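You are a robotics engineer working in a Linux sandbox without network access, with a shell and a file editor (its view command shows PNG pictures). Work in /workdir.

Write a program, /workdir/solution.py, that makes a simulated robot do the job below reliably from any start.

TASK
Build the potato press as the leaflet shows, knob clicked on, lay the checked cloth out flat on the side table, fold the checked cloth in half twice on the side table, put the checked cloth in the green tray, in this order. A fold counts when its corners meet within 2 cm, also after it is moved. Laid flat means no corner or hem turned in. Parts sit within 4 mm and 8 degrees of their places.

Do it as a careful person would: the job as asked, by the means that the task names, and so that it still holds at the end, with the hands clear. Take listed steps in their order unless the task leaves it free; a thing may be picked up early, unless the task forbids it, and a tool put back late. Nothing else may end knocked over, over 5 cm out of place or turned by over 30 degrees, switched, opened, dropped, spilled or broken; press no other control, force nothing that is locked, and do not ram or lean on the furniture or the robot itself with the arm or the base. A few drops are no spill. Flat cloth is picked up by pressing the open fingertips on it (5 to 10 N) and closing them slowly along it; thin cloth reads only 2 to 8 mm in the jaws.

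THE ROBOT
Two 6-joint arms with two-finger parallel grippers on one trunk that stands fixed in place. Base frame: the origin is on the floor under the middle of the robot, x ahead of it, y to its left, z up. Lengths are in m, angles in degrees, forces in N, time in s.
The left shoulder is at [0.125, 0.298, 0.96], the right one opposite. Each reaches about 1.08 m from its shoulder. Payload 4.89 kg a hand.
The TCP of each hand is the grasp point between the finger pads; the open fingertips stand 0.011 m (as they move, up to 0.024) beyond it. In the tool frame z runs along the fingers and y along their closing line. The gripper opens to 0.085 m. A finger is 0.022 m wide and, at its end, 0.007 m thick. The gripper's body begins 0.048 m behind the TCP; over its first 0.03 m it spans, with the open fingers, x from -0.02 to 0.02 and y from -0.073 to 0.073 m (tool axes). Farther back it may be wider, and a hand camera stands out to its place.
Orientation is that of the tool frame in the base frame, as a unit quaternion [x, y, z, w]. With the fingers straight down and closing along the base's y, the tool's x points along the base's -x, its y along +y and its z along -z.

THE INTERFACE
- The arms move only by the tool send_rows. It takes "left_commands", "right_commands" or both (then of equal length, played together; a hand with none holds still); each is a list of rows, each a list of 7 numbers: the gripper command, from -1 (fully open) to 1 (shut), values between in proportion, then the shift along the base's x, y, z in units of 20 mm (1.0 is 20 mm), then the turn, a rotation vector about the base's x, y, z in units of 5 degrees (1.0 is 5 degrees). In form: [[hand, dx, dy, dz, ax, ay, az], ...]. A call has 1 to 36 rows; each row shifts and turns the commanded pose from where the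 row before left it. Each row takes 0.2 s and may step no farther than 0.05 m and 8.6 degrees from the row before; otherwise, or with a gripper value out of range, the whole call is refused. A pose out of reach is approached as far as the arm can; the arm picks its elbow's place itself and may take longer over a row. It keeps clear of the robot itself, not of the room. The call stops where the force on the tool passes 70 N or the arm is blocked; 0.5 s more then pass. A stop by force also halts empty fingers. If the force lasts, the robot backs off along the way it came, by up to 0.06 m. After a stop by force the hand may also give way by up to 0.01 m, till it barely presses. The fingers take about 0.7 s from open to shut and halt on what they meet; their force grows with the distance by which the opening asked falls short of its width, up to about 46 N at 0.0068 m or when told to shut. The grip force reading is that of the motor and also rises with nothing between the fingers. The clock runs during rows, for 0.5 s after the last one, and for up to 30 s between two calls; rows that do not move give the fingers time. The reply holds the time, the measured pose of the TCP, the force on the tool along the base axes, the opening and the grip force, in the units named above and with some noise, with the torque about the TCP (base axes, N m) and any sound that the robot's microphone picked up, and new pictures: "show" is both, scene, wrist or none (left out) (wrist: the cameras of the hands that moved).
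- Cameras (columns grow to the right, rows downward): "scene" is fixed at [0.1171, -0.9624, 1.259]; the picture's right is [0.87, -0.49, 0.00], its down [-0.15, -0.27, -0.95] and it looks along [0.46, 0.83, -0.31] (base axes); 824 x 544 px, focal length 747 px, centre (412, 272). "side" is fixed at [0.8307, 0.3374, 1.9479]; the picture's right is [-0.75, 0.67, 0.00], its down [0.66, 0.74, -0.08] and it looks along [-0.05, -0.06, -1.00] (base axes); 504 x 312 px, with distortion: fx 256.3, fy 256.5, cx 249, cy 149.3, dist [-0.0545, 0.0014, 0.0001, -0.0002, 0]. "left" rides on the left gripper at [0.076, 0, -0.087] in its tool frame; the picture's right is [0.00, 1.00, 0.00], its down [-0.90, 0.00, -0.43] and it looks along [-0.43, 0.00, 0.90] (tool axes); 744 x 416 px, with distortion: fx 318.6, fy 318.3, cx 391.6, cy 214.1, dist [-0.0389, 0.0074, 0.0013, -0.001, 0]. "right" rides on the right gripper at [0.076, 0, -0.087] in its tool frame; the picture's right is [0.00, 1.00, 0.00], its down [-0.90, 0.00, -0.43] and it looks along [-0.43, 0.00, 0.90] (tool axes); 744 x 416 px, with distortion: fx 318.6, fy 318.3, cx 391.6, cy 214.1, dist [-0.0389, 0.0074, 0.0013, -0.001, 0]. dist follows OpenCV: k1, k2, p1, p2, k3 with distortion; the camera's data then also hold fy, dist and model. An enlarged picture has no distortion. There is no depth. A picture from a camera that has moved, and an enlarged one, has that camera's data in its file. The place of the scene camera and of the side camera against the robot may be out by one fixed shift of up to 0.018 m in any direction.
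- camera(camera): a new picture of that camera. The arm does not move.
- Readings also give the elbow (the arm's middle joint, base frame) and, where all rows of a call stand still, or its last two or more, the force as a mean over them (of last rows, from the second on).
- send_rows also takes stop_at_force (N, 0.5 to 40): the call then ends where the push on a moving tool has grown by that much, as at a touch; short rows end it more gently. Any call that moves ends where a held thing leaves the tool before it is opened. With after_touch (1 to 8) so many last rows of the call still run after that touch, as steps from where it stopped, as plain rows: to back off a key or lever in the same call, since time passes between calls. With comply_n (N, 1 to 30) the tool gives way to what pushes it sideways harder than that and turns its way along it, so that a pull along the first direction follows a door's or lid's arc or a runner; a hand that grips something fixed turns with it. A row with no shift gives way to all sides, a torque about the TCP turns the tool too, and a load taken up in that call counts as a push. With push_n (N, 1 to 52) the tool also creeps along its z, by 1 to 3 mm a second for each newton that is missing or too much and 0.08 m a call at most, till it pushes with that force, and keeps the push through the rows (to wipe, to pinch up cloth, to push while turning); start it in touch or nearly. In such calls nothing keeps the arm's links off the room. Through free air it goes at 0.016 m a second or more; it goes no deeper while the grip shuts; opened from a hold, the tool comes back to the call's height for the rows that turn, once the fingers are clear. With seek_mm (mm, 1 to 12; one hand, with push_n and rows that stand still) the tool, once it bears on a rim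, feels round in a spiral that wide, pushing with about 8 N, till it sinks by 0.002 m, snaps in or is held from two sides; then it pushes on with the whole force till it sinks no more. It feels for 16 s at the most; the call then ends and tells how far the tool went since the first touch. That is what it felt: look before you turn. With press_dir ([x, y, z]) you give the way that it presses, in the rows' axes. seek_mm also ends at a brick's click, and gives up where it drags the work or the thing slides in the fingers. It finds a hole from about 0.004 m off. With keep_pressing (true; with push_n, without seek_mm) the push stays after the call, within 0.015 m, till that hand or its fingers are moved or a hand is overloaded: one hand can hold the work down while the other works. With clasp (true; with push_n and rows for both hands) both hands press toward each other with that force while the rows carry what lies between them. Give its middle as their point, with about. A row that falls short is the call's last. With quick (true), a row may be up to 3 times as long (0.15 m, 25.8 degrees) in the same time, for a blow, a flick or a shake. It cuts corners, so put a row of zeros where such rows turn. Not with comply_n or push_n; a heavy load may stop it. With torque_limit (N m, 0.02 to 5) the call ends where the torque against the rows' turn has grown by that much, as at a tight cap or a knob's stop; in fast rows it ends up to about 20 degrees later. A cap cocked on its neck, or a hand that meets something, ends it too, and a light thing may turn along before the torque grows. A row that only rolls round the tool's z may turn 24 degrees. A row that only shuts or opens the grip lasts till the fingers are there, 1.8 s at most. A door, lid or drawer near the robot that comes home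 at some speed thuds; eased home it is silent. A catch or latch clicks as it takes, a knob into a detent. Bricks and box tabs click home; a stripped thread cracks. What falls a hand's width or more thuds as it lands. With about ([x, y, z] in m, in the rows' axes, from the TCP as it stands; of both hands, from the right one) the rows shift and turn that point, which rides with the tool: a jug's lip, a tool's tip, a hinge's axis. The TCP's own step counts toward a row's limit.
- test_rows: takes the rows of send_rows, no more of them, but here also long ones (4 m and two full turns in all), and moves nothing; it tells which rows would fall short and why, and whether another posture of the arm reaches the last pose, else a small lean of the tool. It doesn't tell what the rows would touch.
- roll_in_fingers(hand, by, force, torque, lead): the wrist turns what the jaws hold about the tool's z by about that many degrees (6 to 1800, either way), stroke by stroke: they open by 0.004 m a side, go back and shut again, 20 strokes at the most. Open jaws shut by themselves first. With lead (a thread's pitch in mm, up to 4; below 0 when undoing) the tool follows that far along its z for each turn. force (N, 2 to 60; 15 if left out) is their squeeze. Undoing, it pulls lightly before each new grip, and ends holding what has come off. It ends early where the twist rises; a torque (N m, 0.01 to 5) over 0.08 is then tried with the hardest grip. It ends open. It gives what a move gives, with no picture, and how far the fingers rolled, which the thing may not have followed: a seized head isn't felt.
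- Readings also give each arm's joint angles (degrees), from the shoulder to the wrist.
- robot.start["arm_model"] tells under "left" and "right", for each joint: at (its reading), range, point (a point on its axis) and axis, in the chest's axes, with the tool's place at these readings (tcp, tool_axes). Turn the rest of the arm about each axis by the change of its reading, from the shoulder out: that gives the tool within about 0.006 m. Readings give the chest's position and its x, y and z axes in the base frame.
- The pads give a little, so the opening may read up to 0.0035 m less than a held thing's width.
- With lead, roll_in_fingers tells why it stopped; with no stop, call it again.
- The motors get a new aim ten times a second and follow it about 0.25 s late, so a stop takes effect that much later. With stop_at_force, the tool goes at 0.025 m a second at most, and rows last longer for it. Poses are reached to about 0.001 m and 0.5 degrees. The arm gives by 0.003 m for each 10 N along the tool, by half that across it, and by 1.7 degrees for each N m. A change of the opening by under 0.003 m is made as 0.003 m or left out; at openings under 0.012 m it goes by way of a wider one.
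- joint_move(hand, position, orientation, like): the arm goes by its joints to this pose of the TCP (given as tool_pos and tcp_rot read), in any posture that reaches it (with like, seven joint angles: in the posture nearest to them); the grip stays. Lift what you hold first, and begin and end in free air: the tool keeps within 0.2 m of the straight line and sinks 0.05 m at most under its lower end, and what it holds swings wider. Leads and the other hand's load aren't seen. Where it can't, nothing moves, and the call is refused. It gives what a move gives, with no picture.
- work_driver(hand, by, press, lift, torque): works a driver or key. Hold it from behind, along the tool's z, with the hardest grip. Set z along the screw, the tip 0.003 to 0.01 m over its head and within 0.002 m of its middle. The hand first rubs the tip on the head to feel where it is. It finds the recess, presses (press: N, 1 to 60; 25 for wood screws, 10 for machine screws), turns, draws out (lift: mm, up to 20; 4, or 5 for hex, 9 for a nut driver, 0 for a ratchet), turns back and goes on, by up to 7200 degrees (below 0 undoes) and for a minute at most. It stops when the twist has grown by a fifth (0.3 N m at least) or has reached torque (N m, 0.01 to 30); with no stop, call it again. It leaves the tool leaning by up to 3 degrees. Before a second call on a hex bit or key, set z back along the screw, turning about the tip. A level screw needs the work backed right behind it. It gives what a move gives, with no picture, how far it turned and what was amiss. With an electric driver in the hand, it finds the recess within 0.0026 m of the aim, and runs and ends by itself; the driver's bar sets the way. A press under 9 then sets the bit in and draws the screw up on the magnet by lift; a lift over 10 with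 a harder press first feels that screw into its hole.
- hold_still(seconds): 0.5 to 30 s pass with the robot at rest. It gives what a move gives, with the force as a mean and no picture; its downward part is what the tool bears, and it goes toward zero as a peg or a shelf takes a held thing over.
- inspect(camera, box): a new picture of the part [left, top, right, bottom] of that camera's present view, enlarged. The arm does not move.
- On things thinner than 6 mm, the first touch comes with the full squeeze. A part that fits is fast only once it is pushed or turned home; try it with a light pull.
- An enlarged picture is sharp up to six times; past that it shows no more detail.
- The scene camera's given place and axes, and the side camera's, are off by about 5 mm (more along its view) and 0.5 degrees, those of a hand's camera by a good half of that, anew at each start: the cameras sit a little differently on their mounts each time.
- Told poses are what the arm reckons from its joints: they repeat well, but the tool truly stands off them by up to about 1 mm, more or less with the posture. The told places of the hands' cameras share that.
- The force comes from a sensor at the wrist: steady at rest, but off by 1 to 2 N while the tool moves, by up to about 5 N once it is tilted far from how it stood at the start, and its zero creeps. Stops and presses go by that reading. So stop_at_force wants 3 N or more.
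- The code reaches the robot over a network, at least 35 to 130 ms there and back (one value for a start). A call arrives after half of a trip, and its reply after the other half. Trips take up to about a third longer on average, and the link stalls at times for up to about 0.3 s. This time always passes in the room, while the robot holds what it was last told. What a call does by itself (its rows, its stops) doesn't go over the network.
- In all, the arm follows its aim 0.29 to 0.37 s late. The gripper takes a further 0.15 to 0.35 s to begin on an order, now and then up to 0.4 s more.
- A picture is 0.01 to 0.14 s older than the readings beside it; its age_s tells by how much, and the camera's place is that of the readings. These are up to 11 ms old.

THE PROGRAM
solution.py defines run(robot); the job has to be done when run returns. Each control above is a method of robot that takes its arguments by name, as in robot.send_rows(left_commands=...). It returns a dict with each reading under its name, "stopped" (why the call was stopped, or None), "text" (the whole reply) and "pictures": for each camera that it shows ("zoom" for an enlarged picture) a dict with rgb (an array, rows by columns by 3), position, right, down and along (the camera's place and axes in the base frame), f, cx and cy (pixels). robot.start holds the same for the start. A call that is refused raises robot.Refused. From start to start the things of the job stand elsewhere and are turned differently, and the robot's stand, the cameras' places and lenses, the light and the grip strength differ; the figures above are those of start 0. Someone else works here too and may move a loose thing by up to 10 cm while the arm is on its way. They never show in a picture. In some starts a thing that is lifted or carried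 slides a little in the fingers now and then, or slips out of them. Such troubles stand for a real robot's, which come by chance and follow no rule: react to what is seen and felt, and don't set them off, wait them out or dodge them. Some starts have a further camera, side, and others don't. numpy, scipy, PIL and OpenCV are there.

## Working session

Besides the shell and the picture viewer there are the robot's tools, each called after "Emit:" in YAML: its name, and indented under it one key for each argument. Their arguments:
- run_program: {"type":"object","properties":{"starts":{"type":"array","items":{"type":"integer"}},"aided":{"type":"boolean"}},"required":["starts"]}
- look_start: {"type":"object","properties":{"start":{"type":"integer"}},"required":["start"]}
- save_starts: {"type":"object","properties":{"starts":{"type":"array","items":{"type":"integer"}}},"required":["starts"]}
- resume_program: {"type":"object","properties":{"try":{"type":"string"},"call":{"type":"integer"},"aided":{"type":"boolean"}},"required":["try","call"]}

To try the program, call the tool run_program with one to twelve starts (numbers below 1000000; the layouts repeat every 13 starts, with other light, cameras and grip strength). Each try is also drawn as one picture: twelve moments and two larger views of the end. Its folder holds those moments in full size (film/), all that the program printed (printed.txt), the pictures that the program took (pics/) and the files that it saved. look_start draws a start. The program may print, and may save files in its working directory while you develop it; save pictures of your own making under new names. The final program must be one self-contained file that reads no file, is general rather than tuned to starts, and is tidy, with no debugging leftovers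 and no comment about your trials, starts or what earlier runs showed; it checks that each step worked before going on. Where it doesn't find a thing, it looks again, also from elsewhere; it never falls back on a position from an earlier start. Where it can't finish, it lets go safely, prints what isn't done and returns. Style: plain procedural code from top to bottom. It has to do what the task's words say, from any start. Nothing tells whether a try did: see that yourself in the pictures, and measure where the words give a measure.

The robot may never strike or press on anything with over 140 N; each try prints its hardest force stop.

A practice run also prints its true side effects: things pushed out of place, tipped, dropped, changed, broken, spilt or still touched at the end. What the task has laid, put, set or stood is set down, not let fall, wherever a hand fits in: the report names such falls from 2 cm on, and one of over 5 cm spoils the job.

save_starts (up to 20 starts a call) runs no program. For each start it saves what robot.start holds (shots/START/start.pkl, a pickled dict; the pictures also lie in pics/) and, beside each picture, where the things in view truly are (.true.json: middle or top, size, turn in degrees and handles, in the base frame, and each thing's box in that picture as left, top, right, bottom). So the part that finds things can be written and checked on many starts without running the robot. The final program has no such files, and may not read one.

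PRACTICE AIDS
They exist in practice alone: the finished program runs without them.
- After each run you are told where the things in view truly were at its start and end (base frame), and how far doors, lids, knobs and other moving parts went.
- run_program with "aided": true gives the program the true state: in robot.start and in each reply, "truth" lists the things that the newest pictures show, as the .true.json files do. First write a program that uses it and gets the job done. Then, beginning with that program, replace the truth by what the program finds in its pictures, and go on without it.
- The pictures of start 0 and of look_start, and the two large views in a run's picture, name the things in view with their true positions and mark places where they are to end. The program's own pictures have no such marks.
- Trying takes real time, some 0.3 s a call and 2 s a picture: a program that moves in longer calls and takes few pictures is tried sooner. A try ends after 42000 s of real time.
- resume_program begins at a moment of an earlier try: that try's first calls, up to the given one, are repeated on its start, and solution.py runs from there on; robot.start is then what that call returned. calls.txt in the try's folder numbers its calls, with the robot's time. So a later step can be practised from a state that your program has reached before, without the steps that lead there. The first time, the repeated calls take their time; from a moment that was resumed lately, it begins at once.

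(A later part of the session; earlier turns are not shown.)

```bash
cd /workdir && cat src/10_head.py src/20_vision.py && cat dev/x_tip.py && cat dev/build.sh
```

```text
"""Build the potato press, spread the checked cloth, fold it twice and lay it in the green tray.

Lengths are in metres and angles in degrees, in the base frame. Poses are poses of the fingertips.
"""
import cv2
import numpy as np
from scipy.optimize import least_squares
from scipy.spatial.transform import Rotation

HANDS = ("left", "right")
SIDE = {"left": 1, "right": -1}
ACROSS = {"left": -90, "right": 90}  # yaws at which the fingers shut along x, the cameras outward
ARM_BASE = {"left": np.array([0.06, 0.42, 0.96]), "right": np.array([0.06, -0.42, 0.96])}
FINGERS_DOWN = Rotation.from_quat([0, 1, 0, 0])
TIP = 0.024            # how far the shut fingertips stand beyond the TCP
OPEN = 0.085           # widest opening of the fingers
TABLE = 0.74           # height of the side table
CLOTH = 0.333          # side of the cloth
EAR = 0.012            # a corner is turned up if the outline falls short of it by more
OVERHANG = 0.023       # how far the cloth stands over the table's edge to be clamped
LEAN = 58              # how far the fingers lean from upright to clamp it
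FOLDED_HOLD = 0.056    # half the distance between the hands on the folded cloth
TRAY = 0.225           # outer side of the tray
RIM = 0.025            # height of the tray's rim
FLOOR = TABLE + 0.004  # height of the tray's floor

# How the round things look from above. rings: (height, radius) of the circles that make the outline;
# patch: radii between which the colour is taken; colour: see colours(); edge: weights of red, green
# and blue under which the thing is brighter than what lies round it; least: the likeness it must have.
PALE, DARK, RED, BRIGHT = (-1, 0, 1), (-1, 0, 0), (1, -1, 0), (0, 1, 0)
LOOKS = {
    "beaker": dict(rings=[(0.075, 0.0427)], patch=(0, 0.038), colour=(0.42, 0.18, -0.2), edge=PALE, least=0.4),
    "sieve": dict(rings=[(0.046, 0.047), (0.07, 0.0405)], patch=(0, 0.038), colour=(0.6, 0.22, -0.5), edge=PALE, least=0.36),
    "plunger": dict(rings=[(0.009, 0.036), (0.0, 0.036)], patch=(0.012, 0.031), colour=(0.55, 0.19, -1.2), edge=DARK, least=0.58),
    "lid": dict(rings=[(0.009, 0.043)], patch=(0.022, 0.04), colour=(0.62, 0.23, 0.45), edge=PALE, least=0.55),
    "knob": dict(rings=[(0.026, 0.02)], patch=(0, 0.015), colour=(-0.7, -0.9, -0.9), edge=RED, least=0.62),
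    "filled sieve": dict(rings=[(0.046, 0.047), (0.07, 0.0405)], patch=(0, 0.038), colour=(0.46, 0.15, -1.75), edge=PALE, least=0.45),
    "upturned sieve": dict(rings=[(0.026, 0.047), (0.068, 0.0385)], edge=PALE),
    "pin": dict(rings=[(0.098, 0.005)], edge=BRIGHT),
}

# The parts in the leaflet's order. top, grip: heights of its top and of the fingertips on it; opening,
# width: of the fingers before and after they shut; rise: how much higher it sits in the press than on
# the table; onto: what the press looks like before, with the rise and the top of that.
PARTS = {
    "sieve": dict(top=0.07, grip=0.042, opening=0.085, width=0.0805, rise=0.03, onto=("beaker", 0.0, 0.075)),
    "plunger": dict(top=0.098, grip=0.06, opening=0.04, width=0.0177, rise=0.033, onto=("sieve", 0.03, 0.1)),
    "lid": dict(top=0.022, grip=0.0115, opening=0.05, width=0.0347, rise=0.094, onto=("filled sieve", 0.03, 0.131)),
    "knob": dict(top=0.03, grip=0.008, opening=0.058, width=0.0397, rise=0.119, onto=("lid", 0.094, 0.131)),
}

# The parts that can fall on their side. axis, grip: heights of the axis and of the fingertips then; turns: of
# the hand, from the part's top, at which it can be gripped; blocks: its shape from above, as (from, to, half
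# width, weight) along the axis from the grip; least: the likeness it must have.
ON_SIDE = {
    "sieve": dict(axis=0.042, grip=0.022, turns=(180, 0), blocks=((-0.017, 0.017, 0.038, 1.5), (0.017, 0.052, 0.041, 0.5)), least=0.65),
    "knob": dict(axis=0.018, grip=0.008, turns=(180, 0, 90, -90), blocks=((-0.025, -0.008, 0.0135, 1), (-0.008, 0.009, 0.0195, 1)), least=0.85),
}
ABOVE_PRESS = TABLE + 0.165  # the fingertips pass over everything at this height
ATTEMPTS = 4                 # how often the cloth is spread and folded afresh at most
ROUNDS = 20                  # how often the cloth is taken up at most to get it flat
STEPS = ("build the press", "lay the cloth flat", "fold it twice", "put it in the tray")
LOOKOUTS = ((0.73, 0.5), (0.76, 0.15), (0.84, 0.62), (0.76, -0.1), (0.9, 0.35))

state = {}


class Failed(Exception):
    """A step did not work."""


# ---------------------------------------------------------------- geometry

def unit(v):
    return np.asarray(v, float) / np.linalg.norm(v)


def heading(v):
    return float(np.degrees(np.arctan2(v[1], v[0])))


def along(angle):
    return np.stack([np.cos(np.radians(angle)), np.sin(np.radians(angle))], -1)


def wrap(angle, period=360):
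    return (angle + period / 2) % period - period / 2


def distance(a, b):
    return float(np.linalg.norm(np.subtract(a, b)))


# ---------------------------------------------------------------- pictures

def remounted(picture, error):
    """The picture with its camera shifted and turned by the error of its mount, in its own axes."""
    axes = np.array([picture["right"], picture["down"], picture["along"]], float).T
    right, down, ahead = (axes @ Rotation.from_rotvec(error[3:]).as_matrix()).T
    return dict(picture, position=picture["position"] + axes @ error[:3], right=right, down=down, along=ahead)


def project(picture, xy, z):
    """Pixels at which points at height z show."""
    xy = np.asarray(xy, float)
    ray = np.concatenate([xy, np.full_like(xy[..., :1], z)], -1) - picture["position"]
    depth = np.maximum(ray @ picture["along"], 1e-3)
    x, y = ray @ picture["right"] / depth, ray @ picture["down"] / depth
    k1, k2, p1, p2, _ = picture.get("dist", (0, 0, 0, 0, 0))
    r2 = np.minimum(x * x + y * y, 3.0)
    gain = 1 + k1 * r2 + k2 * r2 * r2
    x, y = x * gain + 2 * p1 * x * y + p2 * (r2 + 2 * x * x), y * gain + p1 * (r2 + 2 * y * y) + 2 * p2 * x * y
    return np.stack([x * picture["f"] + picture["cx"], y * picture.get("fy", picture["f"]) + picture["cy"]], -1)


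def unproject(picture, pixels, z):
    """Where pixels of an enlarged picture lie at height z."""
    x, y = ((pixels - [picture["cx"], picture["cy"]]) / picture["f"]).T
    ray = np.outer(x, picture["right"]) + np.outer(y, picture["down"]) + picture["along"]
    return picture["position"][:2] + ray[:, :2] * ((z - picture["position"][2]) / ray[:, 2:])


def sample(picture, xy, z):
    """Colours of a grid of points at height z; NaN where the picture does not show them."""
    pixels = project(picture, xy, z).astype(np.float32)
    rgb = np.asarray(picture["rgb"], np.float32)
    return cv2.remap(rgb, pixels[..., 0], pixels[..., 1], cv2.INTER_LINEAR, borderValue=(np.nan,) * 3)


def grid(middle, half, step):
    """Points of a square in the base's x (rows) and y (columns)."""
    offsets = np.arange(-half, half, step)
    return np.stack(np.meshgrid(middle[0] + offsets, middle[1] + offsets, indexing="ij"), -1)


def wood_colour(picture):
    """Colour of the table top in this picture: that of its most common orange."""
    rgb = cv2.blur(np.asarray(picture["rgb"], np.float32), (5, 5))[::4, ::4].reshape(-1, 3) + 2
    blue, green = np.log(rgb[:, 2] / rgb[:, 0]), np.log(rgb[:, 1] / rgb[:, 0])
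    orange = (blue < -0.55) & (green > -0.6) & (green < -0.1) & (rgb[:, 0] > 0.4 * np.percentile(rgb[:, 0], 95))
    if orange.sum() < 50:
        return np.median(rgb, 0)
    orange &= blue < np.percentile(blue[orange], 25) + 0.2
    return np.median(rgb[orange], 0)


def colours(picture, xy, z):
    """Blue over red, green over red and brightness, as logarithms against the table top."""
    rgb = (cv2.GaussianBlur(sample(picture, xy, z), (0, 0), 0.8) + 2) / wood_colour(picture)
    logs = np.log(rgb)
    return np.stack([logs[..., 2] - logs[..., 0], logs[..., 1] - logs[..., 0], logs[..., 1]], -1)


def ring_mean(values, inner, outer, step):
    offsets = np.arange(-int(outer / step), int(outer / step) + 1) * step
    radius = np.hypot(*np.meshgrid(offsets, offsets))
    kernel = ((radius >= inner) & (radius <= outer)).astype(np.float32)
    return cv2.filter2D(values.astype(np.float32), -1, kernel / kernel.sum(), borderType=cv2.BORDER_CONSTANT)


def spot(picture, name, rise=0.0, near=None, avoid=()):
    """The place that looks most like a round thing, but for those to avoid, and how much so (0 to 1)."""
    look, step = LOOKS[name], 0.002
    height, radius = look["rings"][0]
    xy = grid(picture["position"][:2] + 0.15 * picture["along"][:2], 0.45, step) if near is None else grid(near, 0.19, step)
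    seen = np.nan_to_num(colours(picture, xy, TABLE + rise + height))
    own = seen[..., 1] < -0.4 if name == "knob" else seen[..., 0] > 0.2
    filled = ring_mean(own, *look["patch"], step)
    free = 1 - ring_mean(own, radius + 0.003, radius + 0.009, step)
    spread = (0.6, 0.4, 0.8) if name == "knob" else (0.2, 0.15, 0.4)
    off = (ring_mean(seen, *look["patch"], step) - look["colour"]) / spread
    wood = (np.abs(colours(picture, xy, TABLE)[..., :2]) < (0.25, 0.15)).all(-1)
    on_table = np.clip(ring_mean(wood, radius + 0.006, radius + 0.03, step) * (2.5 + 25 * rise), 0, 1)
    score = filled ** 2 * free * on_table * np.exp(-0.5 * (off ** 2).sum(-1))
    score[np.linalg.norm(xy - ARM_BASE["left"][:2], axis=-1) > 1.02] = 0
    for place in avoid:
        score[np.linalg.norm(xy - place, axis=-1) < 0.05] = 0
    best = np.unravel_index(np.argmax(score), score.shape)
    return xy[best], float(score[best])


def outline(picture, name, middle, rise=0.0, search=0.012, size_error=0.002):
    """Fit a round thing's outline. Gives its middle, the share of the outline found, and its pixels."""
    look = LOOKS[name]
    eye = picture["position"]
    z = TABLE + rise + look["rings"][0][0]
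    scales = np.array([(eye[2] - z) / (eye[2] - TABLE - rise - height) for height, _ in look["rings"]])
    radii = scales * [radius for _, radius in look["rings"]]
    normals = along(np.arange(0, 360, 4.0))
    weights = np.array(look["edge"]) / wood_colour(picture)
    middle = np.array(middle, float)
    for reach in (search, search / 2, search / 5):
        middles = eye[:2] + np.outer(scales, middle - eye[:2])
        outermost = np.argmax(normals @ middles.T + radii, 1)
        points = middles[outermost] + radii[outermost, None] * normals
        steps = np.arange(-reach - 0.001, reach + 0.001, 0.0002)
        profiles = sample(picture, points[:, None] + steps[:, None] * normals[:, None], z) @ weights
        fall = -np.gradient(cv2.GaussianBlur(profiles, (0, 0), sigmaX=2.5, sigmaY=0.6), axis=1)
        fall = np.nan_to_num(fall)[:, 5:-5]
        offsets, strength = steps[5:-5][np.argmax(fall, 1)], fall.max(1)
        usable = strength > max(0.0015, 0.15 * np.percentile(strength, 80))
        if usable.sum() < 15:
            return middle, 0.0, None
        fit = least_squares(lambda v: np.append((normals @ v[:2] + v[2] - offsets)[usable], 1.5 * v[2]),
                            np.zeros(3), loss="soft_l1" if reach == search else "cauchy", f_scale=reach / 8).x
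        middle += fit[:2]
    good = usable & (np.abs(normals @ fit[:2] + fit[2] - offsets) < 0.0008)
    if abs(fit[2]) > size_error:
        return middle, 0.0, None
    return middle, float(good.mean()), project(picture, (points + offsets[:, None] * normals)[good], z)


def on_its_side(picture, name, near):
    """Where to grip a part that lies on its side, the heading of its top, and how much it looks so (0 to 1)."""
    side, step = ON_SIDE[name], 0.0005
    half = np.abs(np.array(side["blocks"])[:, :3]).max() + 0.008
    xy, offsets = grid(near, half + 0.035, step), grid((0, 0), half, step)
    seen = np.nan_to_num(colours(picture, xy, TABLE + side["axis"]))
    if name == "knob":
        marks = seen[..., 1] < -0.4
    else:
        holes = cv2.morphologyEx(seen[..., 2], cv2.MORPH_BLACKHAT, np.ones((9, 9), np.uint8)) > 0.4
        marks = np.minimum(10 * ring_mean(holes, 0, 0.005, step), 1) + 0.5 * (seen[..., 0] > 0.2)
    fits = []
    for top in range(0, 360, 4):
        up, aside = offsets @ along(top), np.abs(offsets @ along(top + 90))
        shape = sum(weight * (low < up) * (up <= high) * (aside < wide) for low, high, wide, weight in side["blocks"])
        scores = cv2.matchTemplate(marks.astype(np.float32), shape.astype(np.float32), cv2.TM_CCOEFF_NORMED)
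        fits.append((xy[np.unravel_index(np.argmax(scores), scores.shape)] + half, top, float(scores.max())))
    return max(fits, key=lambda fit: fit[2])


def mount_error(views, middle):
    """The error of the camera's mount under which all views of the lid agree, and what misfit stays."""
    height, radius = LOOKS["lid"]["rings"][0]

    def misfit(v):
        rims = [unproject(remounted(picture, v[:6]), pixels, TABLE + height) for picture, pixels in views]
        return np.concatenate([np.linalg.norm(rim - v[6:8], axis=1) - radius - v[8] for rim in rims])

    prior = np.array([0.4, 0.4, 0.4, 0.2, 0.2, 0.2, 0, 0, 3])
    fit = least_squares(lambda v: np.append(misfit(v), prior * v), [0, 0, 0, 0, 0, 0, *middle, 0], x_scale=0.001).x
    return fit[:6], float(np.sqrt(np.mean(misfit(fit) ** 2)))




def _put(name, place, turned, lean, z0):
    tilted = leant(turned, lean, 55)
    here = tip('left')[:2]
    move({'left': [(np.append(here, ABOVE_PRESS + 0.03), turn_of('left')), pose('left', here, ABOVE_PRESS + 0.03, 20), (np.append(place, ABOVE_PRESS + 0.03), turned),
                   (np.append(place, ABOVE_PRESS + 0.03), tilted), (np.append(place, TABLE + z0), tilted)]})
    move({'left': [(np.append(place, TABLE + 0.005), tilted)]}, step=0.005, stop_at_force=4)
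    set_fingers(['left'], [PARTS[name]['opening']]); state['taken from'] = None
    back = tilted.apply([0, 0, -0.06]) * [1, 1, 0]
    move({'left': shifted('left', back + [0, 0, 0.01], back + [0, 0, 0.12]) + [(np.append(place, ABOVE_PRESS), turned), pose('left', place, ABOVE_PRESS, 20)]}, step=0.02)


def _grab(name, middle, z, yaw):
    point, turn = pose('left', middle, TABLE + z, yaw)
    move({'left': [pose('left', middle, ABOVE_PRESS, 20), (np.append(middle, ABOVE_PRESS), turn), (point + [0, 0, 0.075], turn)]})
    grip_at(name, point, turn, 0.014)


def _lay(name, top, near):
    state['ruled out'] = []
    press, _ = find_parts('beaker')
    middle, others = find_parts(name)
    take(name, middle, 0.0, [press])
    home = tip('left')[:2]
    if near: home = press + unit(home - press) * (0.085 if name == 'knob' else 0.125)
    strip = np.array([state['edge'] + 0.085, 0.14]); up = pose('left', strip, 0.8, -125)[1]
    _put(name, strip, up, 76 if name == 'sieve' else 58, 0.075)
    middle = strip
    for _ in range(2):
        middle, was, score = on_its_side(look_over(middle, TABLE + ON_SIDE[name]['axis'], -80, 0.04, 0.26, 0.075, PARTS[name]['opening']), name, middle)
    log('LAID', name, _r(middle), was, round(score, 2), _true('press ' + name).get('tilt'))
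    if score < 0.8 or not 215 < was < 280: return
    _grab(name, middle, ON_SIDE[name]['grip'], was - 360)
    if top is None:
        _put(name, strip, up, 74, 0.085)
        picture = look_over(strip, TABLE + 0.04, -80, 0.04, 0.26, 0.075)
        middle = np.array(_true('press sieve')['centre'][:2])
        log('UPTURNED', _true('press sieve').get('tilt'))
        _grab(name, outline(picture, 'upturned sieve', middle, search=0.008)[0], 0.042, -80)
        _put(name, home, pose('left', home, 0.8, -80)[1], 0, 0.06)
    else:
        _put(name, home, pose('left', home, 0.8, top)[1], 0, 0.045)
    log('TURNED', name, top)


def experiment(robot):
    begin(robot)
    calibrate()
    state["edge"] = search("table's edge", front_edge, ((0.72, 0.1),) + LOOKOUTS)
    k = startno() % 13
    tops = [-135, -105, -70, -40, -10, 10, 25, 50, 85, 115, 145, 170, 0]
    for name, top in (('sieve', None if k % 3 == 0 else tops[k]), ('knob', tops[(k * 5 + 3) % 12])):
        try: _lay(name, top, k % 2)
        except Failed as e: log('LAYFAIL', name, e); put_back(name)
    log('BUILD')
    try: build_press()
    except Failed as e: print(e)
_trace('on_its_side', lambda v: (_f(v[0]), v[1], round(v[2], 2)))
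_trace('grip_on_fallen', lambda v: v and (_f(v[0][0]), round(v[1])))
#!/bin/bash
# build.sh            -> final ; build.sh dev [extra.py] -> with logging proxy
cd /workdir
if [ "$1" = dev ]; then cat src/*.py dev/wrap.py $2 > solution.py; else cat src/*.py | grep -v '^ *probe(' > solution.py; fi
python -m py_compile solution.py && rm -rf __pycache__ && wc -l solution.py
```

```bash
cd /workdir && cat src/25_flat_vision.py src/30_arms.py src/60_run.py
```

```text
def greenness(seen):
    return seen[..., 1] - 0.5 * seen[..., 0]


def largest_patch(mask, xy, weights):
    """Outline and filled mask of the connected patch that holds the most weight."""
    mask = cv2.morphologyEx(mask.astype(np.uint8), cv2.MORPH_OPEN, np.ones((3, 3), np.uint8))
    count, labels = cv2.connectedComponents(mask)
    totals = np.bincount(labels.ravel(), weights.ravel(), count)[1:]
    if not totals.any():
        return np.zeros((0, 2)), np.zeros_like(mask)
    contours, _ = cv2.findContours(np.uint8(labels == 1 + np.argmax(totals)), cv2.RETR_EXTERNAL, cv2.CHAIN_APPROX_NONE)
    columns, rows = contours[0][:, 0].T
    return xy[rows, columns], cv2.drawContours(np.zeros_like(mask), contours, 0, 1, -1)


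def front_edge(picture):
    """The x of the table's front edge: where the wood begins, seen from the robot."""
    xy = grid(picture["position"][:2], 0.2, 0.001)
    tints = colours(picture, xy, TABLE)[..., 0]
    shown = np.isfinite(tints).any(1)
    tint, x = np.nanmedian(tints[shown], axis=1), xy[shown, 0, 0]
    first = np.argmax(np.convolve(tint < 0.2, np.ones(12), "valid") == 12)
    if first < 6:
        return None
    near = slice(first - 6, first + 7)
    return float(x[near][np.argmin(np.gradient(tint[near]))])


def tray_in(picture):
    """The tray's middle and the heading of its sides, or None."""
    xy = grid(picture["position"][:2] + 0.15 * picture["along"][:2], 0.4, 0.002)
    mask = greenness(np.nan_to_num(colours(picture, xy, TABLE + RIM))) > 0.15
    rim, _ = largest_patch(mask, xy, mask)
    if len(rim) < 100:
        return None
    middle, sides, angle = cv2.minAreaRect(rim.astype(np.float32))
    return (np.array(middle), angle) if np.abs(np.subtract(sides, TRAY)).max() < 0.02 else None


def cloth_in(picture, z=TABLE + 0.002):
    """The cloth's outline over the table, its area, and how much of a small disc it covers at each point.

    That share is a half along a straight hem and a quarter at a square corner.
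    """
    step = 0.001
    xy = grid((state["edge"] + 0.2, picture["position"][1]), 0.36, step)
    seen = np.nan_to_num(colours(picture, xy, z))
    woven = (seen[..., 0] > 0.3) & (greenness(seen) < 0.06) & (xy[..., 0] > state["edge"])
    checks = cv2.erode(np.uint8(woven & (seen[..., 0] > 1.05)), np.ones((3, 3), np.uint8))
    woven &= cv2.distanceTransform(1 - checks, cv2.DIST_L2, 3) < 0.055 / step
    hem, filled = largest_patch(woven, xy, checks)
    rows, columns = np.round((hem - xy[0, 0]) / step).astype(int).T
    return dict(hem=hem, cover=ring_mean(filled, 0, 0.018, step)[rows, columns], area=filled.sum() * step ** 2,
                middle=xy[filled > 0].mean(0) if len(hem) else None)


def hem_from(picture, place, toward):
    """The point, from a place on the cloth toward a heading, where its tint gives way to the wood's."""
    line = place + np.arange(-0.02, 0.09, 0.001)[:, None] * along(toward)
    band = line[:, None] + np.arange(-0.02, 0.02, 0.001)[:, None] * along(toward + 90)
    tint = colours(picture, band, TABLE + 0.005)[..., 0].mean(1)
    beyond = np.flatnonzero(tint < tint[:30].min() - 0.2)
    if not len(beyond):
        raise Failed("the cloth's hem is not where it should be")
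    return line[beyond[0]]


def outmost_tip(cloth, toward, away_from=None):
    """The pointed part of the cloth's outline that sticks out farthest toward a heading."""
    score = cloth["hem"] @ along(toward) - 0.6 * np.maximum(cloth["cover"] - 0.34, 0)
    if away_from is not None:
        score[np.linalg.norm(cloth["hem"] - away_from, axis=1) < 0.06] = -np.inf
    near = np.linalg.norm(cloth["hem"] - cloth["hem"][np.argmax(score)], axis=1) < 0.008
    return cloth["hem"][near][np.argmin(cloth["cover"][near])]


def on_hem(cloth, corner, outward):
    """A corner, shifted out to the line of the hem beside it, which it falls short of if it is turned up."""
    beside = cloth["hem"][np.linalg.norm(cloth["hem"] - corner, axis=1) < 0.045]
    short = ((beside - corner) @ outward).max()
    return corner + (short - 0.002) * outward if short > 0.008 else corner


def near_hem(cloth):
    """The left and right tip of a straight hem that faces the robot, or None."""
    for facing in (180, 160, -160, 140, -140):
        left, right = outmost_tip(cloth, facing - 45), outmost_tip(cloth, facing + 45)
        bearing = heading(left - right)
        bulge = ((cloth["hem"] - left) @ along(bearing + 90)).max()
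        if 0.2 < distance(left, right) < CLOTH + 0.02 and bulge < 0.025 and abs(bearing - 90) < 50 and right[0] < state["edge"] + 0.28:
            return [on_hem(cloth, corner, along(bearing + 90)) for corner in (left, right)]
    return None


def corners_of(cloth):
    """Corners of the four straight lines that fit the outline: near right, near left, far left, far right."""
    middle, _, angle = cv2.minAreaRect(cloth["hem"].astype(np.float32))
    lines = []
    for bearing in wrap(angle, 90) + np.array([-90, 180, 90, 0]):
        out, sideways = (cloth["hem"] - middle) @ along(bearing), (cloth["hem"] - middle) @ along(bearing + 90)
        on_side = (out > 0) & (np.abs(sideways) < 0.8 * np.abs(sideways).max())
        slope, offset = np.linalg.lstsq(np.vander(sideways[on_side], 2), out[on_side], rcond=None)[0]
        lines.append(np.append(along(bearing) - slope * along(bearing + 90), -offset))
    crossings = np.cross(lines, np.roll(lines, -1, axis=0))
    return middle + crossings[:, :2] / crossings[:, 2:]


def sides_of(corners):
    """Lengths of the near, left, far and right side."""
    return np.linalg.norm(corners - np.roll(corners, -1, axis=0), axis=1)


def corner_gaps(cloth, corners):
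    """How far the outline falls short of each corner."""
    return np.linalg.norm(cloth["hem"][:, None] - corners, axis=2).min(0)


# ---------------------------------------------------------------- arms

def turn_of(hand):
    return Rotation.from_quat(state["now"][hand + "_tcp_rot"])


def tcp(hand):
    return np.array(state["now"][hand + "_tool_pos"], float)


def tip(hand):
    return tcp(hand) + turn_of(hand).apply([0, 0, TIP])


def width(hand):
    return state["now"][hand + "_grip_width"]


def yaw_of(hand):
    return heading(turn_of(hand).apply([0, 1, 0])) - 90


def leant(turn, lean, toward):
    """A turn of the hand, leant so that the fingers point toward a heading."""
    return Rotation.from_rotvec(lean * np.append(along(toward - 90), 0), degrees=True) * turn


def spare_reach(hand, point, turn):
    """How much farther the arm could stretch with its fingertips at this pose."""
    fingers = turn.apply([0, 0, 1])
    wrist = point - (0.242 + TIP) * fingers - ARM_BASE[hand]
    swing = heading(wrist) + SIDE[hand] * np.degrees(np.arcsin(0.134 / np.hypot(*wrist[:2])))
    across = np.append(along(swing + 90), 0)
    forearm_end = wrist - 0.1 * unit(np.cross(fingers, across))
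    return 0.816 - np.linalg.norm(forearm_end - (forearm_end @ across) * across)


def pose(hand, xy, z, yaw, lean=0.0, toward=0.0, give=None):
    """Fingertips at a place, turned by yaw and leant toward a heading.

    Where the arm needs it to reach, the hand leans further: away from the arm's base, or toward `give`.
    """
    point = np.array([xy[0], xy[1], z], float)
    turn = leant(Rotation.from_euler("z", yaw, degrees=True) * FINGERS_DOWN, lean, toward)
    give = heading(point - ARM_BASE[hand]) if give is None else give
    more = next((angle for angle in range(0, 44, 2) if spare_reach(hand, point, leant(turn, angle, give)) > 0.012), 44)
    return point, leant(turn, more, give)


def shifted(hand, *shifts):
    """Poses that lie by these shifts from the hand's present one."""
    return [(tip(hand) + shift, turn_of(hand)) for shift in shifts]


def grip_command(opening):
    return float(np.clip(1 - 2 * opening / OPEN, -1, 1))


def call(control, **arguments):
    try:
        return getattr(state["robot"], control)(**arguments)
    except state["robot"].Refused as refusal:
        raise Failed(refusal)


def send(rows, **options):
    """Play rows for one hand or both. Tells whether a touch that was asked for ended them."""
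    count = len(next(iter(rows.values())))
    for first in range(0, count, 36):
        state["now"] = call("send_rows", **{hand + "_commands": rows[hand][first:first + 36] for hand in rows}, **options)
        stopped = state["now"]["stopped"]
        if stopped and "stop_at_force" in options and "asked" in stopped:
            return True
        if stopped and "left the tool" in stopped:
            break
        if stopped:
            raise Failed(stopped)
    return False


def drawn_in(hand, point, turn):
    """A place on the way, drawn toward the arm's base if it is out of reach."""
    missing = max(0.004 - spare_reach(hand, point, turn), 0)
    return point - missing * np.append(unit((point - ARM_BASE[hand])[:2]), 0)


def move(paths, step=0.04, opening=None, **options):
    """Take hands through lists of poses, together. Tells whether a touch that was asked for ended the way."""
    if opening is not None:
        state["opening"].update(dict.fromkeys(paths, opening))
    tracks = {hand: [(tip(hand), turn_of(hand))] for hand in paths}
    for goals in zip(*paths.values()):
        starts = [track[-1] for track in tracks.values()]
        shifts = [goal[0] - start[0] for start, goal in zip(starts, goals)]
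        swings = [(goal[1] * start[1].inv()).as_rotvec() for start, goal in zip(starts, goals)]
        count = 1 + int(max(np.linalg.norm(shifts, axis=1).max() / step, np.linalg.norm(swings, axis=1).max() / np.radians(8)))
        for hand, start, shift, swing in zip(paths, starts, shifts, swings):
            for share in np.arange(1, count + 1) / count:
                turn = Rotation.from_rotvec(share * swing) * start[1]
                tracks[hand].append((drawn_in(hand, start[0] + share * shift, turn), turn))
    rows = {hand: [] for hand in paths}
    for hand, track in tracks.items():
        for (point, turn), (next_point, next_turn) in zip(track, track[1:]):
            shift = next_point - point - next_turn.apply([0, 0, TIP]) + turn.apply([0, 0, TIP])
            swing = (next_turn * turn.inv()).as_rotvec(degrees=True)
            rows[hand].append([grip_command(state["opening"][hand]), *(shift / 0.02).tolist(), *(swing / 5).tolist()])
    if send(rows, **options):
        return True
    if any(distance(tip(hand), path[-1][0]) > 0.028 for hand, path in paths.items()):
        raise Failed(state["now"]["stopped"] or "an arm fell short of its aim")
    return False


def set_fingers(hands, openings, **options):
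    """Take the fingers through some openings, a row each, while the hands stay."""
    state["opening"].update(dict.fromkeys(hands, openings[-1]))
    send({hand: [[grip_command(opening)] + [0.0] * 6 for opening in openings] for hand in hands}, **options)


def press_down(hands, force, rows, **options):
    set_fingers(hands, [0.0] * rows, push_n=force, press_dir=[0, 0, -1], **options)


def raise_hands(hands):
    """Raise empty hands till they pass over everything."""
    low = [hand for hand in hands if tip(hand)[2] < ABOVE_PRESS - 0.005]
    if low:
        move({hand: [pose(hand, tip(hand)[:2], ABOVE_PRESS, yaw_of(hand))] for hand in low})


def park(hand):
    """Take a hand back from the table, out of the other's way."""
    place = (0.55, -0.3) if hand == "right" else (0.55, 0.5)
    if distance(tip(hand)[:2], place) > 0.01:
        raise_hands([hand])
        move({hand: [pose(hand, place, TABLE + 0.25, 0)]}, opening=OPEN)


def look(middle=None, z=TABLE, half=None):
    """A picture from the left hand's camera: all of it, or enlarged round a place."""
    if middle is None:
        picture = call("camera", camera="left")["pictures"]["left"]
    else:
        first, turn, point = state["camera"]
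        change = turn_of("left") * turn.inv()
        camera = dict(first, position=tcp("left") + change.apply(first["position"] - point),
                      **{axis: change.apply(first[axis]) for axis in ("right", "down", "along")})
        pixel = project(camera, middle, z)
        size = half * camera["f"] / ((np.append(middle, z) - camera["position"]) @ camera["along"])
        box = np.clip([pixel - size, pixel + size], 0, first["rgb"].shape[1::-1])
        picture = call("inspect", camera="left", box=box.astype(int).ravel().tolist())["pictures"]["zoom"]
    return remounted(picture, state["mount"])


def look_over(middle, z, yaw, ahead, depth, half, opening=None):
    """Bring the left camera `depth` above a place and `ahead` before it, and take an enlarged picture."""
    move({"left": [pose("left", middle + (0.076 - ahead) * along(yaw), z + depth - 0.111, yaw)]}, opening=opening)
    return look(middle, z, half)


def search(what, recognise, lookouts):
    """Look from one place after another until something is recognised in the picture."""
    raise_hands(["left"])
    for place in lookouts:
        move({"left": [pose("left", place, TABLE + 0.39, 0)]}, opening=OPEN)
        found = recognise(look())
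        if found is not None:
            return found
    raise Failed(f"the {what} is not to be seen")


# ---------------------------------------------------------------- the job

def begin(robot):
    state.update({"robot": robot, "now": robot.start, "mount": np.zeros(6), "opening": dict.fromkeys(HANDS, OPEN),
                  "press": None, "axis": None, "ruled out": [], "taken from": None})
    state["camera"] = call("camera", camera="left")["pictures"]["left"], turn_of("left"), tcp("left")
    park("right")


def clear_hands():
    for hand in reversed(HANDS):
        try:
            give_up_hold()
            park(hand)
        except Failed as reason:
            print(f"The {hand} hand is not parked:", reason)


def run(robot):
    done = 0
    try:
        begin(robot)
        calibrate()
        state["edge"] = search("table's edge", front_edge, ((0.72, 0.1),) + LOOKOUTS)
        build_press()
        done = 1
        find_tray()
        for attempts_left in reversed(range(ATTEMPTS)):
            done = 1
            corners = lay_flat()
            try:
                done = 2
                corners = fold_again(fold_once(corners))
                done = 3
                put_in_tray(corners)
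                break
            except Failed:
                if not attempts_left:
                    raise
                give_up_hold()
        print("Done:", ", ".join(STEPS))
    except Failed as reason:
        print("Not done:", ", ".join(STEPS[done:]), f"({reason})")
    clear_hands()
```

```bash
cd /workdir && cat src/50_cloth.py
```

```text
# ---------------------------------------------------------------- the cloth

def note_tray(middle, angle):
    """Note the tray's middle, the heading of its sides, and the y that its leftmost part has."""
    state["tray"], state["tray heading"] = middle, angle
    state["tray side"] = middle[1] + (TRAY / 2 - 0.015) * np.abs(along(angle)).sum() + 0.015


def find_tray():
    park("right")
    note_tray(*search("green tray", tray_in, ((0.74, 0.0), (0.7, -0.1), (0.8, 0.1)) + LOOKOUTS))


def near_tray(place, margin):
    offsets = along(state["tray heading"] + np.array([0, 90])) @ (place - state["tray"])
    return np.linalg.norm(np.maximum(np.abs(offsets) - TRAY / 2, 0)) < margin


def find_cloth(y):
    """Look for the cloth, first about this y, then closely from straight above it."""
    def recognise(picture):
        cloth, tray = cloth_in(picture), tray_in(picture)
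        if tray and distance(tray[0], state["tray"]) > 0.015:
            note_tray(*tray)
        return cloth["hem"] if cloth["area"] > 0.01 else None

    park("right")
    hem = search("cloth", recognise, ((state["edge"] + 0.12, y),) + LOOKOUTS)
    middle, size = (hem.min(0) + hem.max(0)) / 2, np.ptp(hem, axis=0).max()
    point = np.array([hem[:, 0].min() + 0.09, middle[1], TABLE + max(0.25, 1.45 * size - 0.111)])
    while spare_reach("left", point, FINGERS_DOWN) < 0.012:
        point[0] -= 0.01
    move({"left": [(point, FINGERS_DOWN)]})
    cloth = cloth_in(look(middle, TABLE, size / 2 + 0.05))
    if cloth["area"] < 0.01:
        raise Failed("the cloth is not where it was")
    return cloth


def over_cloth(hand, place, height, yaw, give=None):
    """A pose over the cloth. Raised on the left side, the right hand leans so that the left arm passes it."""
    lean = np.interp(place[1], (0.15, 0.27), (0, 20)) * np.interp(height, (0.03, 0.1), (0, 1)) if hand == "right" else 0
    return pose(hand, place, TABLE + height, yaw, lean, 90, give)


def reach_over(spots, bite):
    """Bring the open fingertips close over the cloth. spots: place and yaw by hand."""
    paths = {}
    for hand, (place, yaw) in spots.items():
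        outward = yaw if abs(wrap(yaw - heading(place - ARM_BASE[hand][:2]))) < 90 else yaw + 180
        heights = (0.12 if tip(hand)[2] > TABLE + 0.06 else 0.032, 0.032)
        paths[hand] = [over_cloth(hand, place, height, yaw, outward) for height in heights]
    move({hand: path[:1] for hand, path in paths.items()}, opening=bite)
    move({hand: path[1:] for hand, path in paths.items()}, step=0.023)


def set_on_table(hands):
    move({hand: shifted(hand, [0, 0, TABLE + 0.005 - tip(hand)[2]]) for hand in hands}, step=0.005, stop_at_force=12)
    if any(tip(hand)[2] > TABLE + 0.018 for hand in hands):
        raise Failed("the fingers met something over the cloth")


def pinch(hands, bite):
    """Press the open fingertips on the cloth, shut them slowly along it, and lift what they have gathered."""
    set_on_table(hands)
    set_fingers(hands, [bite, bite, *np.arange(bite - 0.005, 0.0115, -0.005), 0, 0, 0], push_n=7, press_dir=[0, 0, -1])
    move({hand: shifted(hand, [0, 0, 0.02]) for hand in hands}, step=0.02)
    set_fingers(hands, [0.0])


def holds(hand, thinnest=0.0009, thickest=0.02):
    return thinnest < width(hand) < thickest


def check_cloth_held(hands, thinnest=0.0009, thickest=0.02):
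    if not all(holds(hand, thinnest, thickest) for hand in hands):
        raise Failed("the cloth is not in the fingers as it should be")


def release(hands, opening=0.04):
    set_fingers(hands, [opening])
    move({hand: shifted(hand, [0, 0, 0.012], [0, 0, 0.03], [0, 0, 0.08]) for hand in hands})


def give_up_hold():
    """Lay whatever the fingers still hold of the cloth on the table, and let go of it."""
    hands = [hand for hand in HANDS if state["opening"][hand] == 0]
    if not hands:
        return
    places = np.array([tip(hand) for hand in hands])
    if places[:, 2].max() > TABLE + 0.06 and any(holds(hand) for hand in hands):
        ahead, sideways = state["edge"] + 0.32 - places[:, 0].max(), state["tray side"] + 0.2 - places[:, 1].mean()
        try:
            move({hand: [over_cloth(hand, tip(hand)[:2] + shift, height, yaw_of(hand))
                         for shift, height in (((ahead / 2, sideways), 0.13), ((ahead, sideways), 0.02))] for hand in hands})
        except Failed:
            pass
    release(hands)


def take_tip(hand, place, inward, yaw):
    """Pinch a tip of the crumpled cloth; after a miss, farther in and with a wider bite."""
    for inset, bite in ((0.016, 0.04), (0.028, 0.055), (0.042, 0.055)):
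        reach_over({hand: (place + inset * inward, yaw)}, bite)
        pinch([hand], bite)
        if holds(hand):
            return
    check_cloth_held([hand])


def draw(cloth, place, goal):
    """Pinch a tip of the cloth and draw it along the table."""
    inward = unit(cloth["middle"] - place)
    take_tip("left", place, inward, wrap(heading(inward) + 90, 180))
    move({"left": [pose("left", goal + tip("left")[:2] - place, TABLE + 0.008, yaw_of("left"))]}, step=0.02)
    release(["left"])


def draw_near(cloth):
    """Draw the cloth's right tip toward the robot."""
    draw(cloth, outmost_tip(cloth, -135), np.array([state["edge"] + 0.1, state["tray side"] + 0.07]))


def fetch_from_tray(cloth):
    """Pinch the cloth where it is nearest to the tray's middle, and lay it on the table."""
    places = np.vstack([cloth["middle"], cloth["hem"] + 0.2 * (cloth["middle"] - cloth["hem"])])
    place = places[np.argmin(np.linalg.norm(places - state["tray"], axis=1))]
    park("left")
    take_tip("right", place, unit(state["tray"] + 0.001 - place), 45)
    move({"right": [over_cloth("right", place, 0.3, 45)]})
    give_up_hold()


def take_tips(cloth):
    """Pinch the tips that stick out of the crumpled cloth to the left and toward the robot.

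    Gives the yaws at which they hang untwisted, or None if the cloth had first to be drawn to a better place.
    """
    left = outmost_tip(cloth, 100)
    right = outmost_tip(cloth, 157, away_from=left)
    if near_tray(left, 0.035):
        return fetch_from_tray(cloth)
    if left[0] > state["edge"] + 0.35 and left[1] > state["tray side"] + 0.35:
        return draw_near(cloth)
    if distance(left, right) < 0.165 or near_tray(right, 0.035) or right[0] > state["edge"] + 0.28:
        goal = left + max(0.215 - distance(left, right), 0.05) * along(80 if left[0] < state["edge"] + 0.28 else 110)
        return draw(cloth, left, goal) if goal[1] < state["tray side"] + 0.45 else draw_near(cloth)
    inward, across = unit(cloth["middle"] - left), unit((cloth["middle"] - right) * [1, 0.5])
    yaw = wrap(heading(inward) + 90, 180)
    take_tip("left", left, inward, yaw)
    take_tip("right", right, across, (heading(across) + 35) / 2)
    return {"left": wrap(yaw - 70 - heading(inward)), "right": 50}


def slide(ways):
    """Press the shut fingertips on the cloth and slide it along. ways: places and yaws by hand, from the first on."""
    hands = list(ways)
    reach_over({hand: way[0] for hand, way in ways.items()}, 0.0)
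    set_on_table(hands)
    press_down(hands, 6, 5)
    move({hand: [pose(hand, place, tip(hand)[2], yaw) for place, yaw in way[1:]] for hand, way in ways.items()},
         step=0.015, push_n=6, press_dir=[0, 0, -1])
    move({hand: shifted(hand, [0, 0, 0.04]) for hand in hands}, step=0.025)


def draw_back(cloth):
    """Slide the cloth away from the table's edge, over which it hangs."""
    middle, hem = cloth["middle"], cloth["hem"]
    place = middle + [0.7 * (hem[np.abs(hem[:, 1] - middle[1]) < 0.01, 0].max() - middle[0]), 0]
    by = 0.035 + np.clip(CLOTH - np.ptp(hem[:, 0]), 0, 0.05)
    slide({"left": [(place, 0), (place + [min(by, state["edge"] + 0.37 - place[0]), 0], 0)]})


def turn_round(cloth, by):
    """Turn the cloth on the table by a quarter either way, with the fingertips near two opposite corners."""
    corners, goal = corners_of(cloth), np.array([state["edge"] + 0.2, state["tray side"] + 0.24])
    diagonal = corners[2] - corners[0] if by > 0 else corners[1] - corners[3]
    by += wrap(90 - heading(corners[1] - corners[0]), 90)
    ways = {hand: [] for hand in HANDS}
    for share in np.linspace(0, 1, 7):
        middle, bearing = cloth["middle"] + min(2 * share, 1) * (goal - cloth["middle"]), heading(diagonal) + share * by
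        for hand in HANDS:
            ways[hand].append((middle + SIDE[hand] * 0.35 * np.linalg.norm(diagonal) * along(bearing), bearing - 90))
    move({"left": [pose("left", ways["left"][0][0], TABLE + 0.2, 0)]})
    slide(ways)


def abreast(way, half, toe=0):
    """Poses of both hands side by side, toed in by an angle. way: their middle, height, lean and heading."""
    return {hand: [(np.append(middle + SIDE[hand] * half * along(toward + 90), TABLE + z),
                    leant(Rotation.from_euler("z", toward - 90 * SIDE[hand], degrees=True) * FINGERS_DOWN, lean, toward)
                    * Rotation.from_euler("y", -toe, degrees=True))
                   for middle, z, lean, toward in way] for hand in HANDS}


def clamp(y, half, toe=0):
    """Lift what overhangs the table's edge on the lower finger of each hand, and shut the upper finger on it."""
    lean = np.interp(y + half, (0.4, 0.45), (LEAN, LEAN - 6))  # the left wrist comes close to the shoulder there

    def lower_finger(opening, *way):
        """Poses at which the lower fingertip is at these places, from the edge."""
        drawn_back = np.interp(opening, (0.035, 0.05, OPEN), (0, 0.002, 0.013))
        middles = np.array(way) + drawn_back * along(lean - 90) + opening / 2 * along(lean)
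        edge = state["edge"] - 0.011 * np.sin(np.radians(toe))
        return abreast([((edge + x, y), z, lean, 0) for x, z in middles], half, toe)

    move(lower_finger(0.064, (-0.03, 0.05), (-0.046, 0.015), (-0.046, -0.034), (-0.004, -0.034)), step=0.025, opening=0.064)
    probe("clamp0")
    move(lower_finger(0.064, (-0.004, -0.005)), step=0.012)
    probe("clampA")
    for opening in (0.046, 0.028, 0.013):
        move(lower_finger(opening, (-0.003, -0.002)), step=0.005, opening=opening)
    set_fingers(HANDS, [0.0])
    probe("clamp1")


def loosen():
    """Open the leant fingers just enough to draw them off the cloth, the lower ones staying at their height."""
    opening = max(map(width, HANDS)) + 0.012
    move({hand: shifted(hand, *[[0, 0, 0.004]] * 3) for hand in HANDS}, opening=opening)


def take_corners(left, right):
    """Slide the near corners a little over the table's edge and clamp them there, which leaves no crease."""
    hem, half, y = heading(left - right), distance(left, right) / 2, state["tray side"] + 0.19
    first, last = (left + right) / 2 + 0.047 * along(hem - 90), np.array([state["edge"] + 0.047 - OVERHANG, y])
    ways = {hand: [] for hand in HANDS}
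    for share in np.linspace(0, 1, 4):
        middle, bearing = first + share * (last - first), hem + share * (90 - hem)
        for hand in HANDS:
            ways[hand].append((middle + SIDE[hand] * (half - 0.04) * along(bearing), bearing - 90 + ACROSS[hand]))
    slide(ways)
    clamp(y, half - 0.013)
    check_cloth_held(HANDS, 0.0004)
    return ACROSS


def side_by_side(y, half, way, yaws=ACROSS):
    """Poses of both hands on either side of a y. way: x beyond the table's edge, and height."""
    return {hand: [pose(hand, (state["edge"] + x, y + SIDE[hand] * half), TABLE + z, yaws[hand]) for x, z in way] for hand in HANDS}


def hang_up(y, half, yaws=ACROSS):
    """Lift the cloth till it hangs free before the table."""
    lift = {hand: [over_cloth(hand, tip(hand)[:2] - [0.02, 0], 0.16, yaws[hand])] for hand in HANDS}
    move({hand: lift[hand] + path for hand, path in side_by_side(y, half, ((0.025, 0.34), (-0.055, 0.32)), yaws).items()})
    check_cloth_held(HANDS, 0.0004)


def spread(yaws):
    """Hang the cloth before the table, stretch it, draw it up over the edge and let its corners fall flat."""
    half = np.clip(distance(tip("left"), tip("right")) / 2 - 0.01, 0.095, 0.145 if yaws == ACROSS else 0.13)
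    y = state["tray side"] + 0.03 + CLOTH / 2
    hang_up(y, half, yaws)
    taut = move({hand: shifted(hand, [0, SIDE[hand] * (0.16 - half), 0]) for hand in HANDS}, step=0.005, stop_at_force=4)
    check_cloth_held(HANDS, 0.0004)
    half = (tip("left")[1] - tip("right")[1]) / 2 - 0.001 * taut
    y = min(y, state["tray side"] + 0.075 + half)
    end = 0.305 if half > 0.14 else 0.315
    move(side_by_side(y, half, ((-0.045, 0.11), (0.045, 0.065), (end - 0.05, 0.065), (end, 0.06)), yaws))
    check_cloth_held(HANDS, 0.0004)
    creeping = [(end + 0.005 * row, 0.06 - 0.001 * row) for row in range(1, 7)]
    move(side_by_side(y, half, creeping + [(end + 0.045, 0.06), (end + 0.045, 0.1)], yaws), opening=0.02)


def lies_square(cloth, corners):
    """Whether the cloth shows its whole size, and lies where it can be folded."""
    return (cloth["area"] > 0.955 * CLOTH ** 2 and np.abs(sides_of(corners) - CLOTH - 0.002).max() < 0.014
            and corner_gaps(cloth, corners).max() < EAR and abs(corners[0, 0] - corners[1, 0]) < 0.06
            and corners[:, 0].min() > state["edge"] - 0.002 and 0.008 < corners[:2, 0].mean() - state["edge"] < 0.06
            and corners[:, 1].min() < state["tray side"] + 0.08 and not near_tray((corners[0] + corners[3]) / 2, 0.005))


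def lay_flat():
    """Spread the cloth out till nothing is turned in. Gives its corners.

    Each round by the near corners turns the cloth over, and drags a flap or an ear at the far hem open.
    One that lies elsewhere is first brought there by turning the cloth on the table.
    """
    trouble, rounds, in_vain, misses = "the cloth does not come flat", 0, 0, 0
    for _ in range(ROUNDS):
        try:
            make_room()
            cloth = find_cloth(state["tray side"] + 0.19)
            share, corners, hem = cloth["area"] / CLOTH ** 2, corners_of(cloth), near_hem(cloth)
            if rounds and lies_square(cloth, corners):
                return corners
            wide, long = (sides_of(corners) > CLOTH - 0.014).reshape(2, 2).all(0)
            right_ear, left_ear = corner_gaps(cloth, corners)[:2] > EAR
            if misses % 3 == 2:
                draw_near(cloth)
            elif (cloth["hem"][:, 0] < state["edge"] + 0.002).sum() > 60:
                draw_back(cloth)
            elif in_vain and wide and long and (right_ear or left_ear):
                in_vain = 0
                turn_round(cloth, 90 if right_ear else -90)
            elif share > 0.68 and in_vain >= (1 if long and not wide else 3):
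                in_vain, quarter = 0, -90 if rounds % 2 else 90
                turn_round(cloth, quarter)
                if wide and not long:
                    turn_round(find_cloth(state["tray side"] + 0.24), quarter)
            elif share < 0.42 or in_vain >= 3 or hem is None:
                rounds = in_vain = 0
                if yaws := take_tips(cloth):
                    spread(yaws)
            else:
                in_vain += 1
                spread(take_corners(*hem))
                rounds += 1
            misses = 0
        except Failed as reason:
            trouble, misses = reason, misses + 1
            give_up_hold()
    raise Failed(trouble)


def fold_once(corners):
    """Lift the cloth by the middles of its near and far hems and lay it down doubled. Gives the strip's corners."""
    near, far = corners[:2].mean(0), corners[2:].mean(0)
    inward = unit(far - near)
    move({"left": [pose("left", far, TABLE + 0.2, 0)]})
    reach_over({"left": (far - 0.016 * inward, heading(corners[2] - corners[3]) - 90),
                "right": (near + 0.015 * inward, heading(corners[1] - corners[0]) - 90)}, 0.05)
    pinch(HANDS, 0.05)
    check_cloth_held(HANDS, thickest=0.0045)
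    side, half = state["tray side"], distance(tip("left"), tip("right")) / 2
    move({hand: [over_cloth(hand, tip(hand)[:2], 0.08, yaw_of(hand))] for hand in HANDS}, step=0.03)
    way = ((0.21, 0.18), (0.31, 0.18), (0.32, 0.155), (0.27, 0.125), (0.22, 0.08), (0.16, 0.035), (0.11, 0.015), (0.06, 0.008))
    move({hand: [over_cloth(hand, (state["edge"] + 0.015 + CLOTH / 2 + SIDE[hand] * half, side + y), z, 0) for y, z in way]
          for hand in HANDS}, step=0.03)
    check_cloth_held(HANDS)
    release(HANDS)

    cloth = find_cloth(side + 0.12)
    corners = corners_of(cloth)
    if np.abs(sides_of(corners) - [0.17, 0.337, 0.17, 0.337]).max() > 0.014:
        raise Failed("the corners of the first fold do not meet")
    return corners


def clamp_folded(corners, toe=0):
    """Slide the folded cloth a little over the table's edge and clamp it there. Gives the y between the hands.

    The left hand takes the open corner; the right one keeps a little short of the fold, which is bulky.
    """
    edge, near, half = state["edge"], corners[:2].mean(0), FOLDED_HOLD
    move({"left": [pose("left", near + [0.08, half + 0.03], TABLE + 0.2, -90)]})
    slide({hand: [(np.array([x + 0.07, near[1] + SIDE[hand] * half]), ACROSS[hand]) for x in (near[0], edge - OVERHANG)] for hand in HANDS})
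    probe("slid")
    y = corners[1, 1] - 0.015 - half
    clamp(y, half, toe)
    check_cloth_held(HANDS, 0.0012)
    return y


def fold_again(corners):
    """Take the strip by its near end, draw it up over the edge and lay that end back on the other.

    Gives the corners of the folded cloth.
    """
    edge, half, y = state["edge"], FOLDED_HOLD, state["tray side"] + 0.14
    clamp_folded(corners)
    bite = (tip("left")[0] + tip("right")[0]) / 2 - edge + OVERHANG
    hang_up(y, half)
    probe("f2hang")
    end = sides_of(corners)[1::2].mean() - bite + 0.01
    move(side_by_side(y, half, ((-0.045, 0.11), (0.045, 0.06), (end - 0.06, 0.05), (end, 0.05))))
    probe("f2drawn")
    move(side_by_side(y, half, ((0.297, 0.09), (0.257, 0.12), (0.207, 0.13))), step=0.025)

    picture, inside = look(), np.array([edge + 0.085, y + half - 0.04])
    lower_end = hem_from(picture, inside, 180)[0]
    aside = 1.15 * (hem_from(picture, inside, 90)[1] - y - half - 0.017)
    probe("f2top", lower_end, aside)
    back = np.array([lower_end + bite + 0.002, y + aside])
    toward = 1.5 * heading((CLOTH, -aside))
    way = ((0.08, 0.11, 30), (0.035, 0.07, 50), (0.008, 0.03, LEAN), (0.0, 0.012, LEAN))
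    move(abreast([(back + x * along(toward), z, lean, toward) for x, z, lean in way], half), step=0.02)
    check_cloth_held(HANDS, 0.0012)
    probe("f2laid")
    loosen()
    move(abreast([(back - [0.028, 0], 0.025, LEAN, 0)], half + 0.012), step=0.01)
    move(abreast([(back - [0.028, 0], 0.06, 55, 0), (back + [0.05, 0], 0.17, 10, 0)], half + 0.03), step=0.03)

    corners = corners_of(find_cloth(y))
    if np.abs(sides_of(corners) - 0.172).max() > 0.011:
        raise Failed("the corners of the second fold do not meet")
    return corners


def put_in_tray(corners):
    """Take the folded cloth by the side of its loose corners and draw it over the far rim into the tray."""
    half, toe = FOLDED_HOLD, 20
    find_tray()
    toward = wrap(state["tray heading"] - 10, 90) + 10
    tray = state["tray"] + 0.014 * along(toward + 90)
    y = clamp_folded(corners, toe)
    move(abreast([((state["edge"] + 0.02, y), 0.05, LEAN, 0), ((state["edge"] + 0.1, y), 0.19, 55, 0),
                  (tray + 0.125 * along(toward), 0.19, 58, toward)], half, toe))
    check_cloth_held(HANDS, 0.002)
    probe("carry")
    way = ((0.125, 0.148, 58), (0.08, 0.135, 55), (0.04, 0.11, 50), (0.005, 0.075, 46), (-0.02, 0.045, 43), (-0.04, 0.025, 41), (-0.05, 0.016, 40))
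    move(abreast([(tray + ahead * along(toward), z, lean, toward) for ahead, z, lean in way], half, toe), step=0.025)
    check_cloth_held(HANDS, 0.002)
    probe("intray")
    loosen()
    backward = np.append(-np.sin(np.radians(40)) * along(toward), np.cos(np.radians(40)))
    move({hand: shifted(hand, *np.outer([0.015, 0.035, 0.09], backward)) for hand in HANDS}, step=0.03)
    move({hand: [pose(hand, tip(hand)[:2] + [-0.03, 0.05 * SIDE[hand]], ABOVE_PRESS, -45 * SIDE[hand])] for hand in HANDS})

    cloth = find_cloth(tray[1])
    corners = corners_of(cloth)
    if not near_tray(cloth["middle"], 0.001) or np.abs(sides_of(corners) - 0.175).max() > 0.017:
        raise Failed("the cloth does not lie folded in the tray")
```

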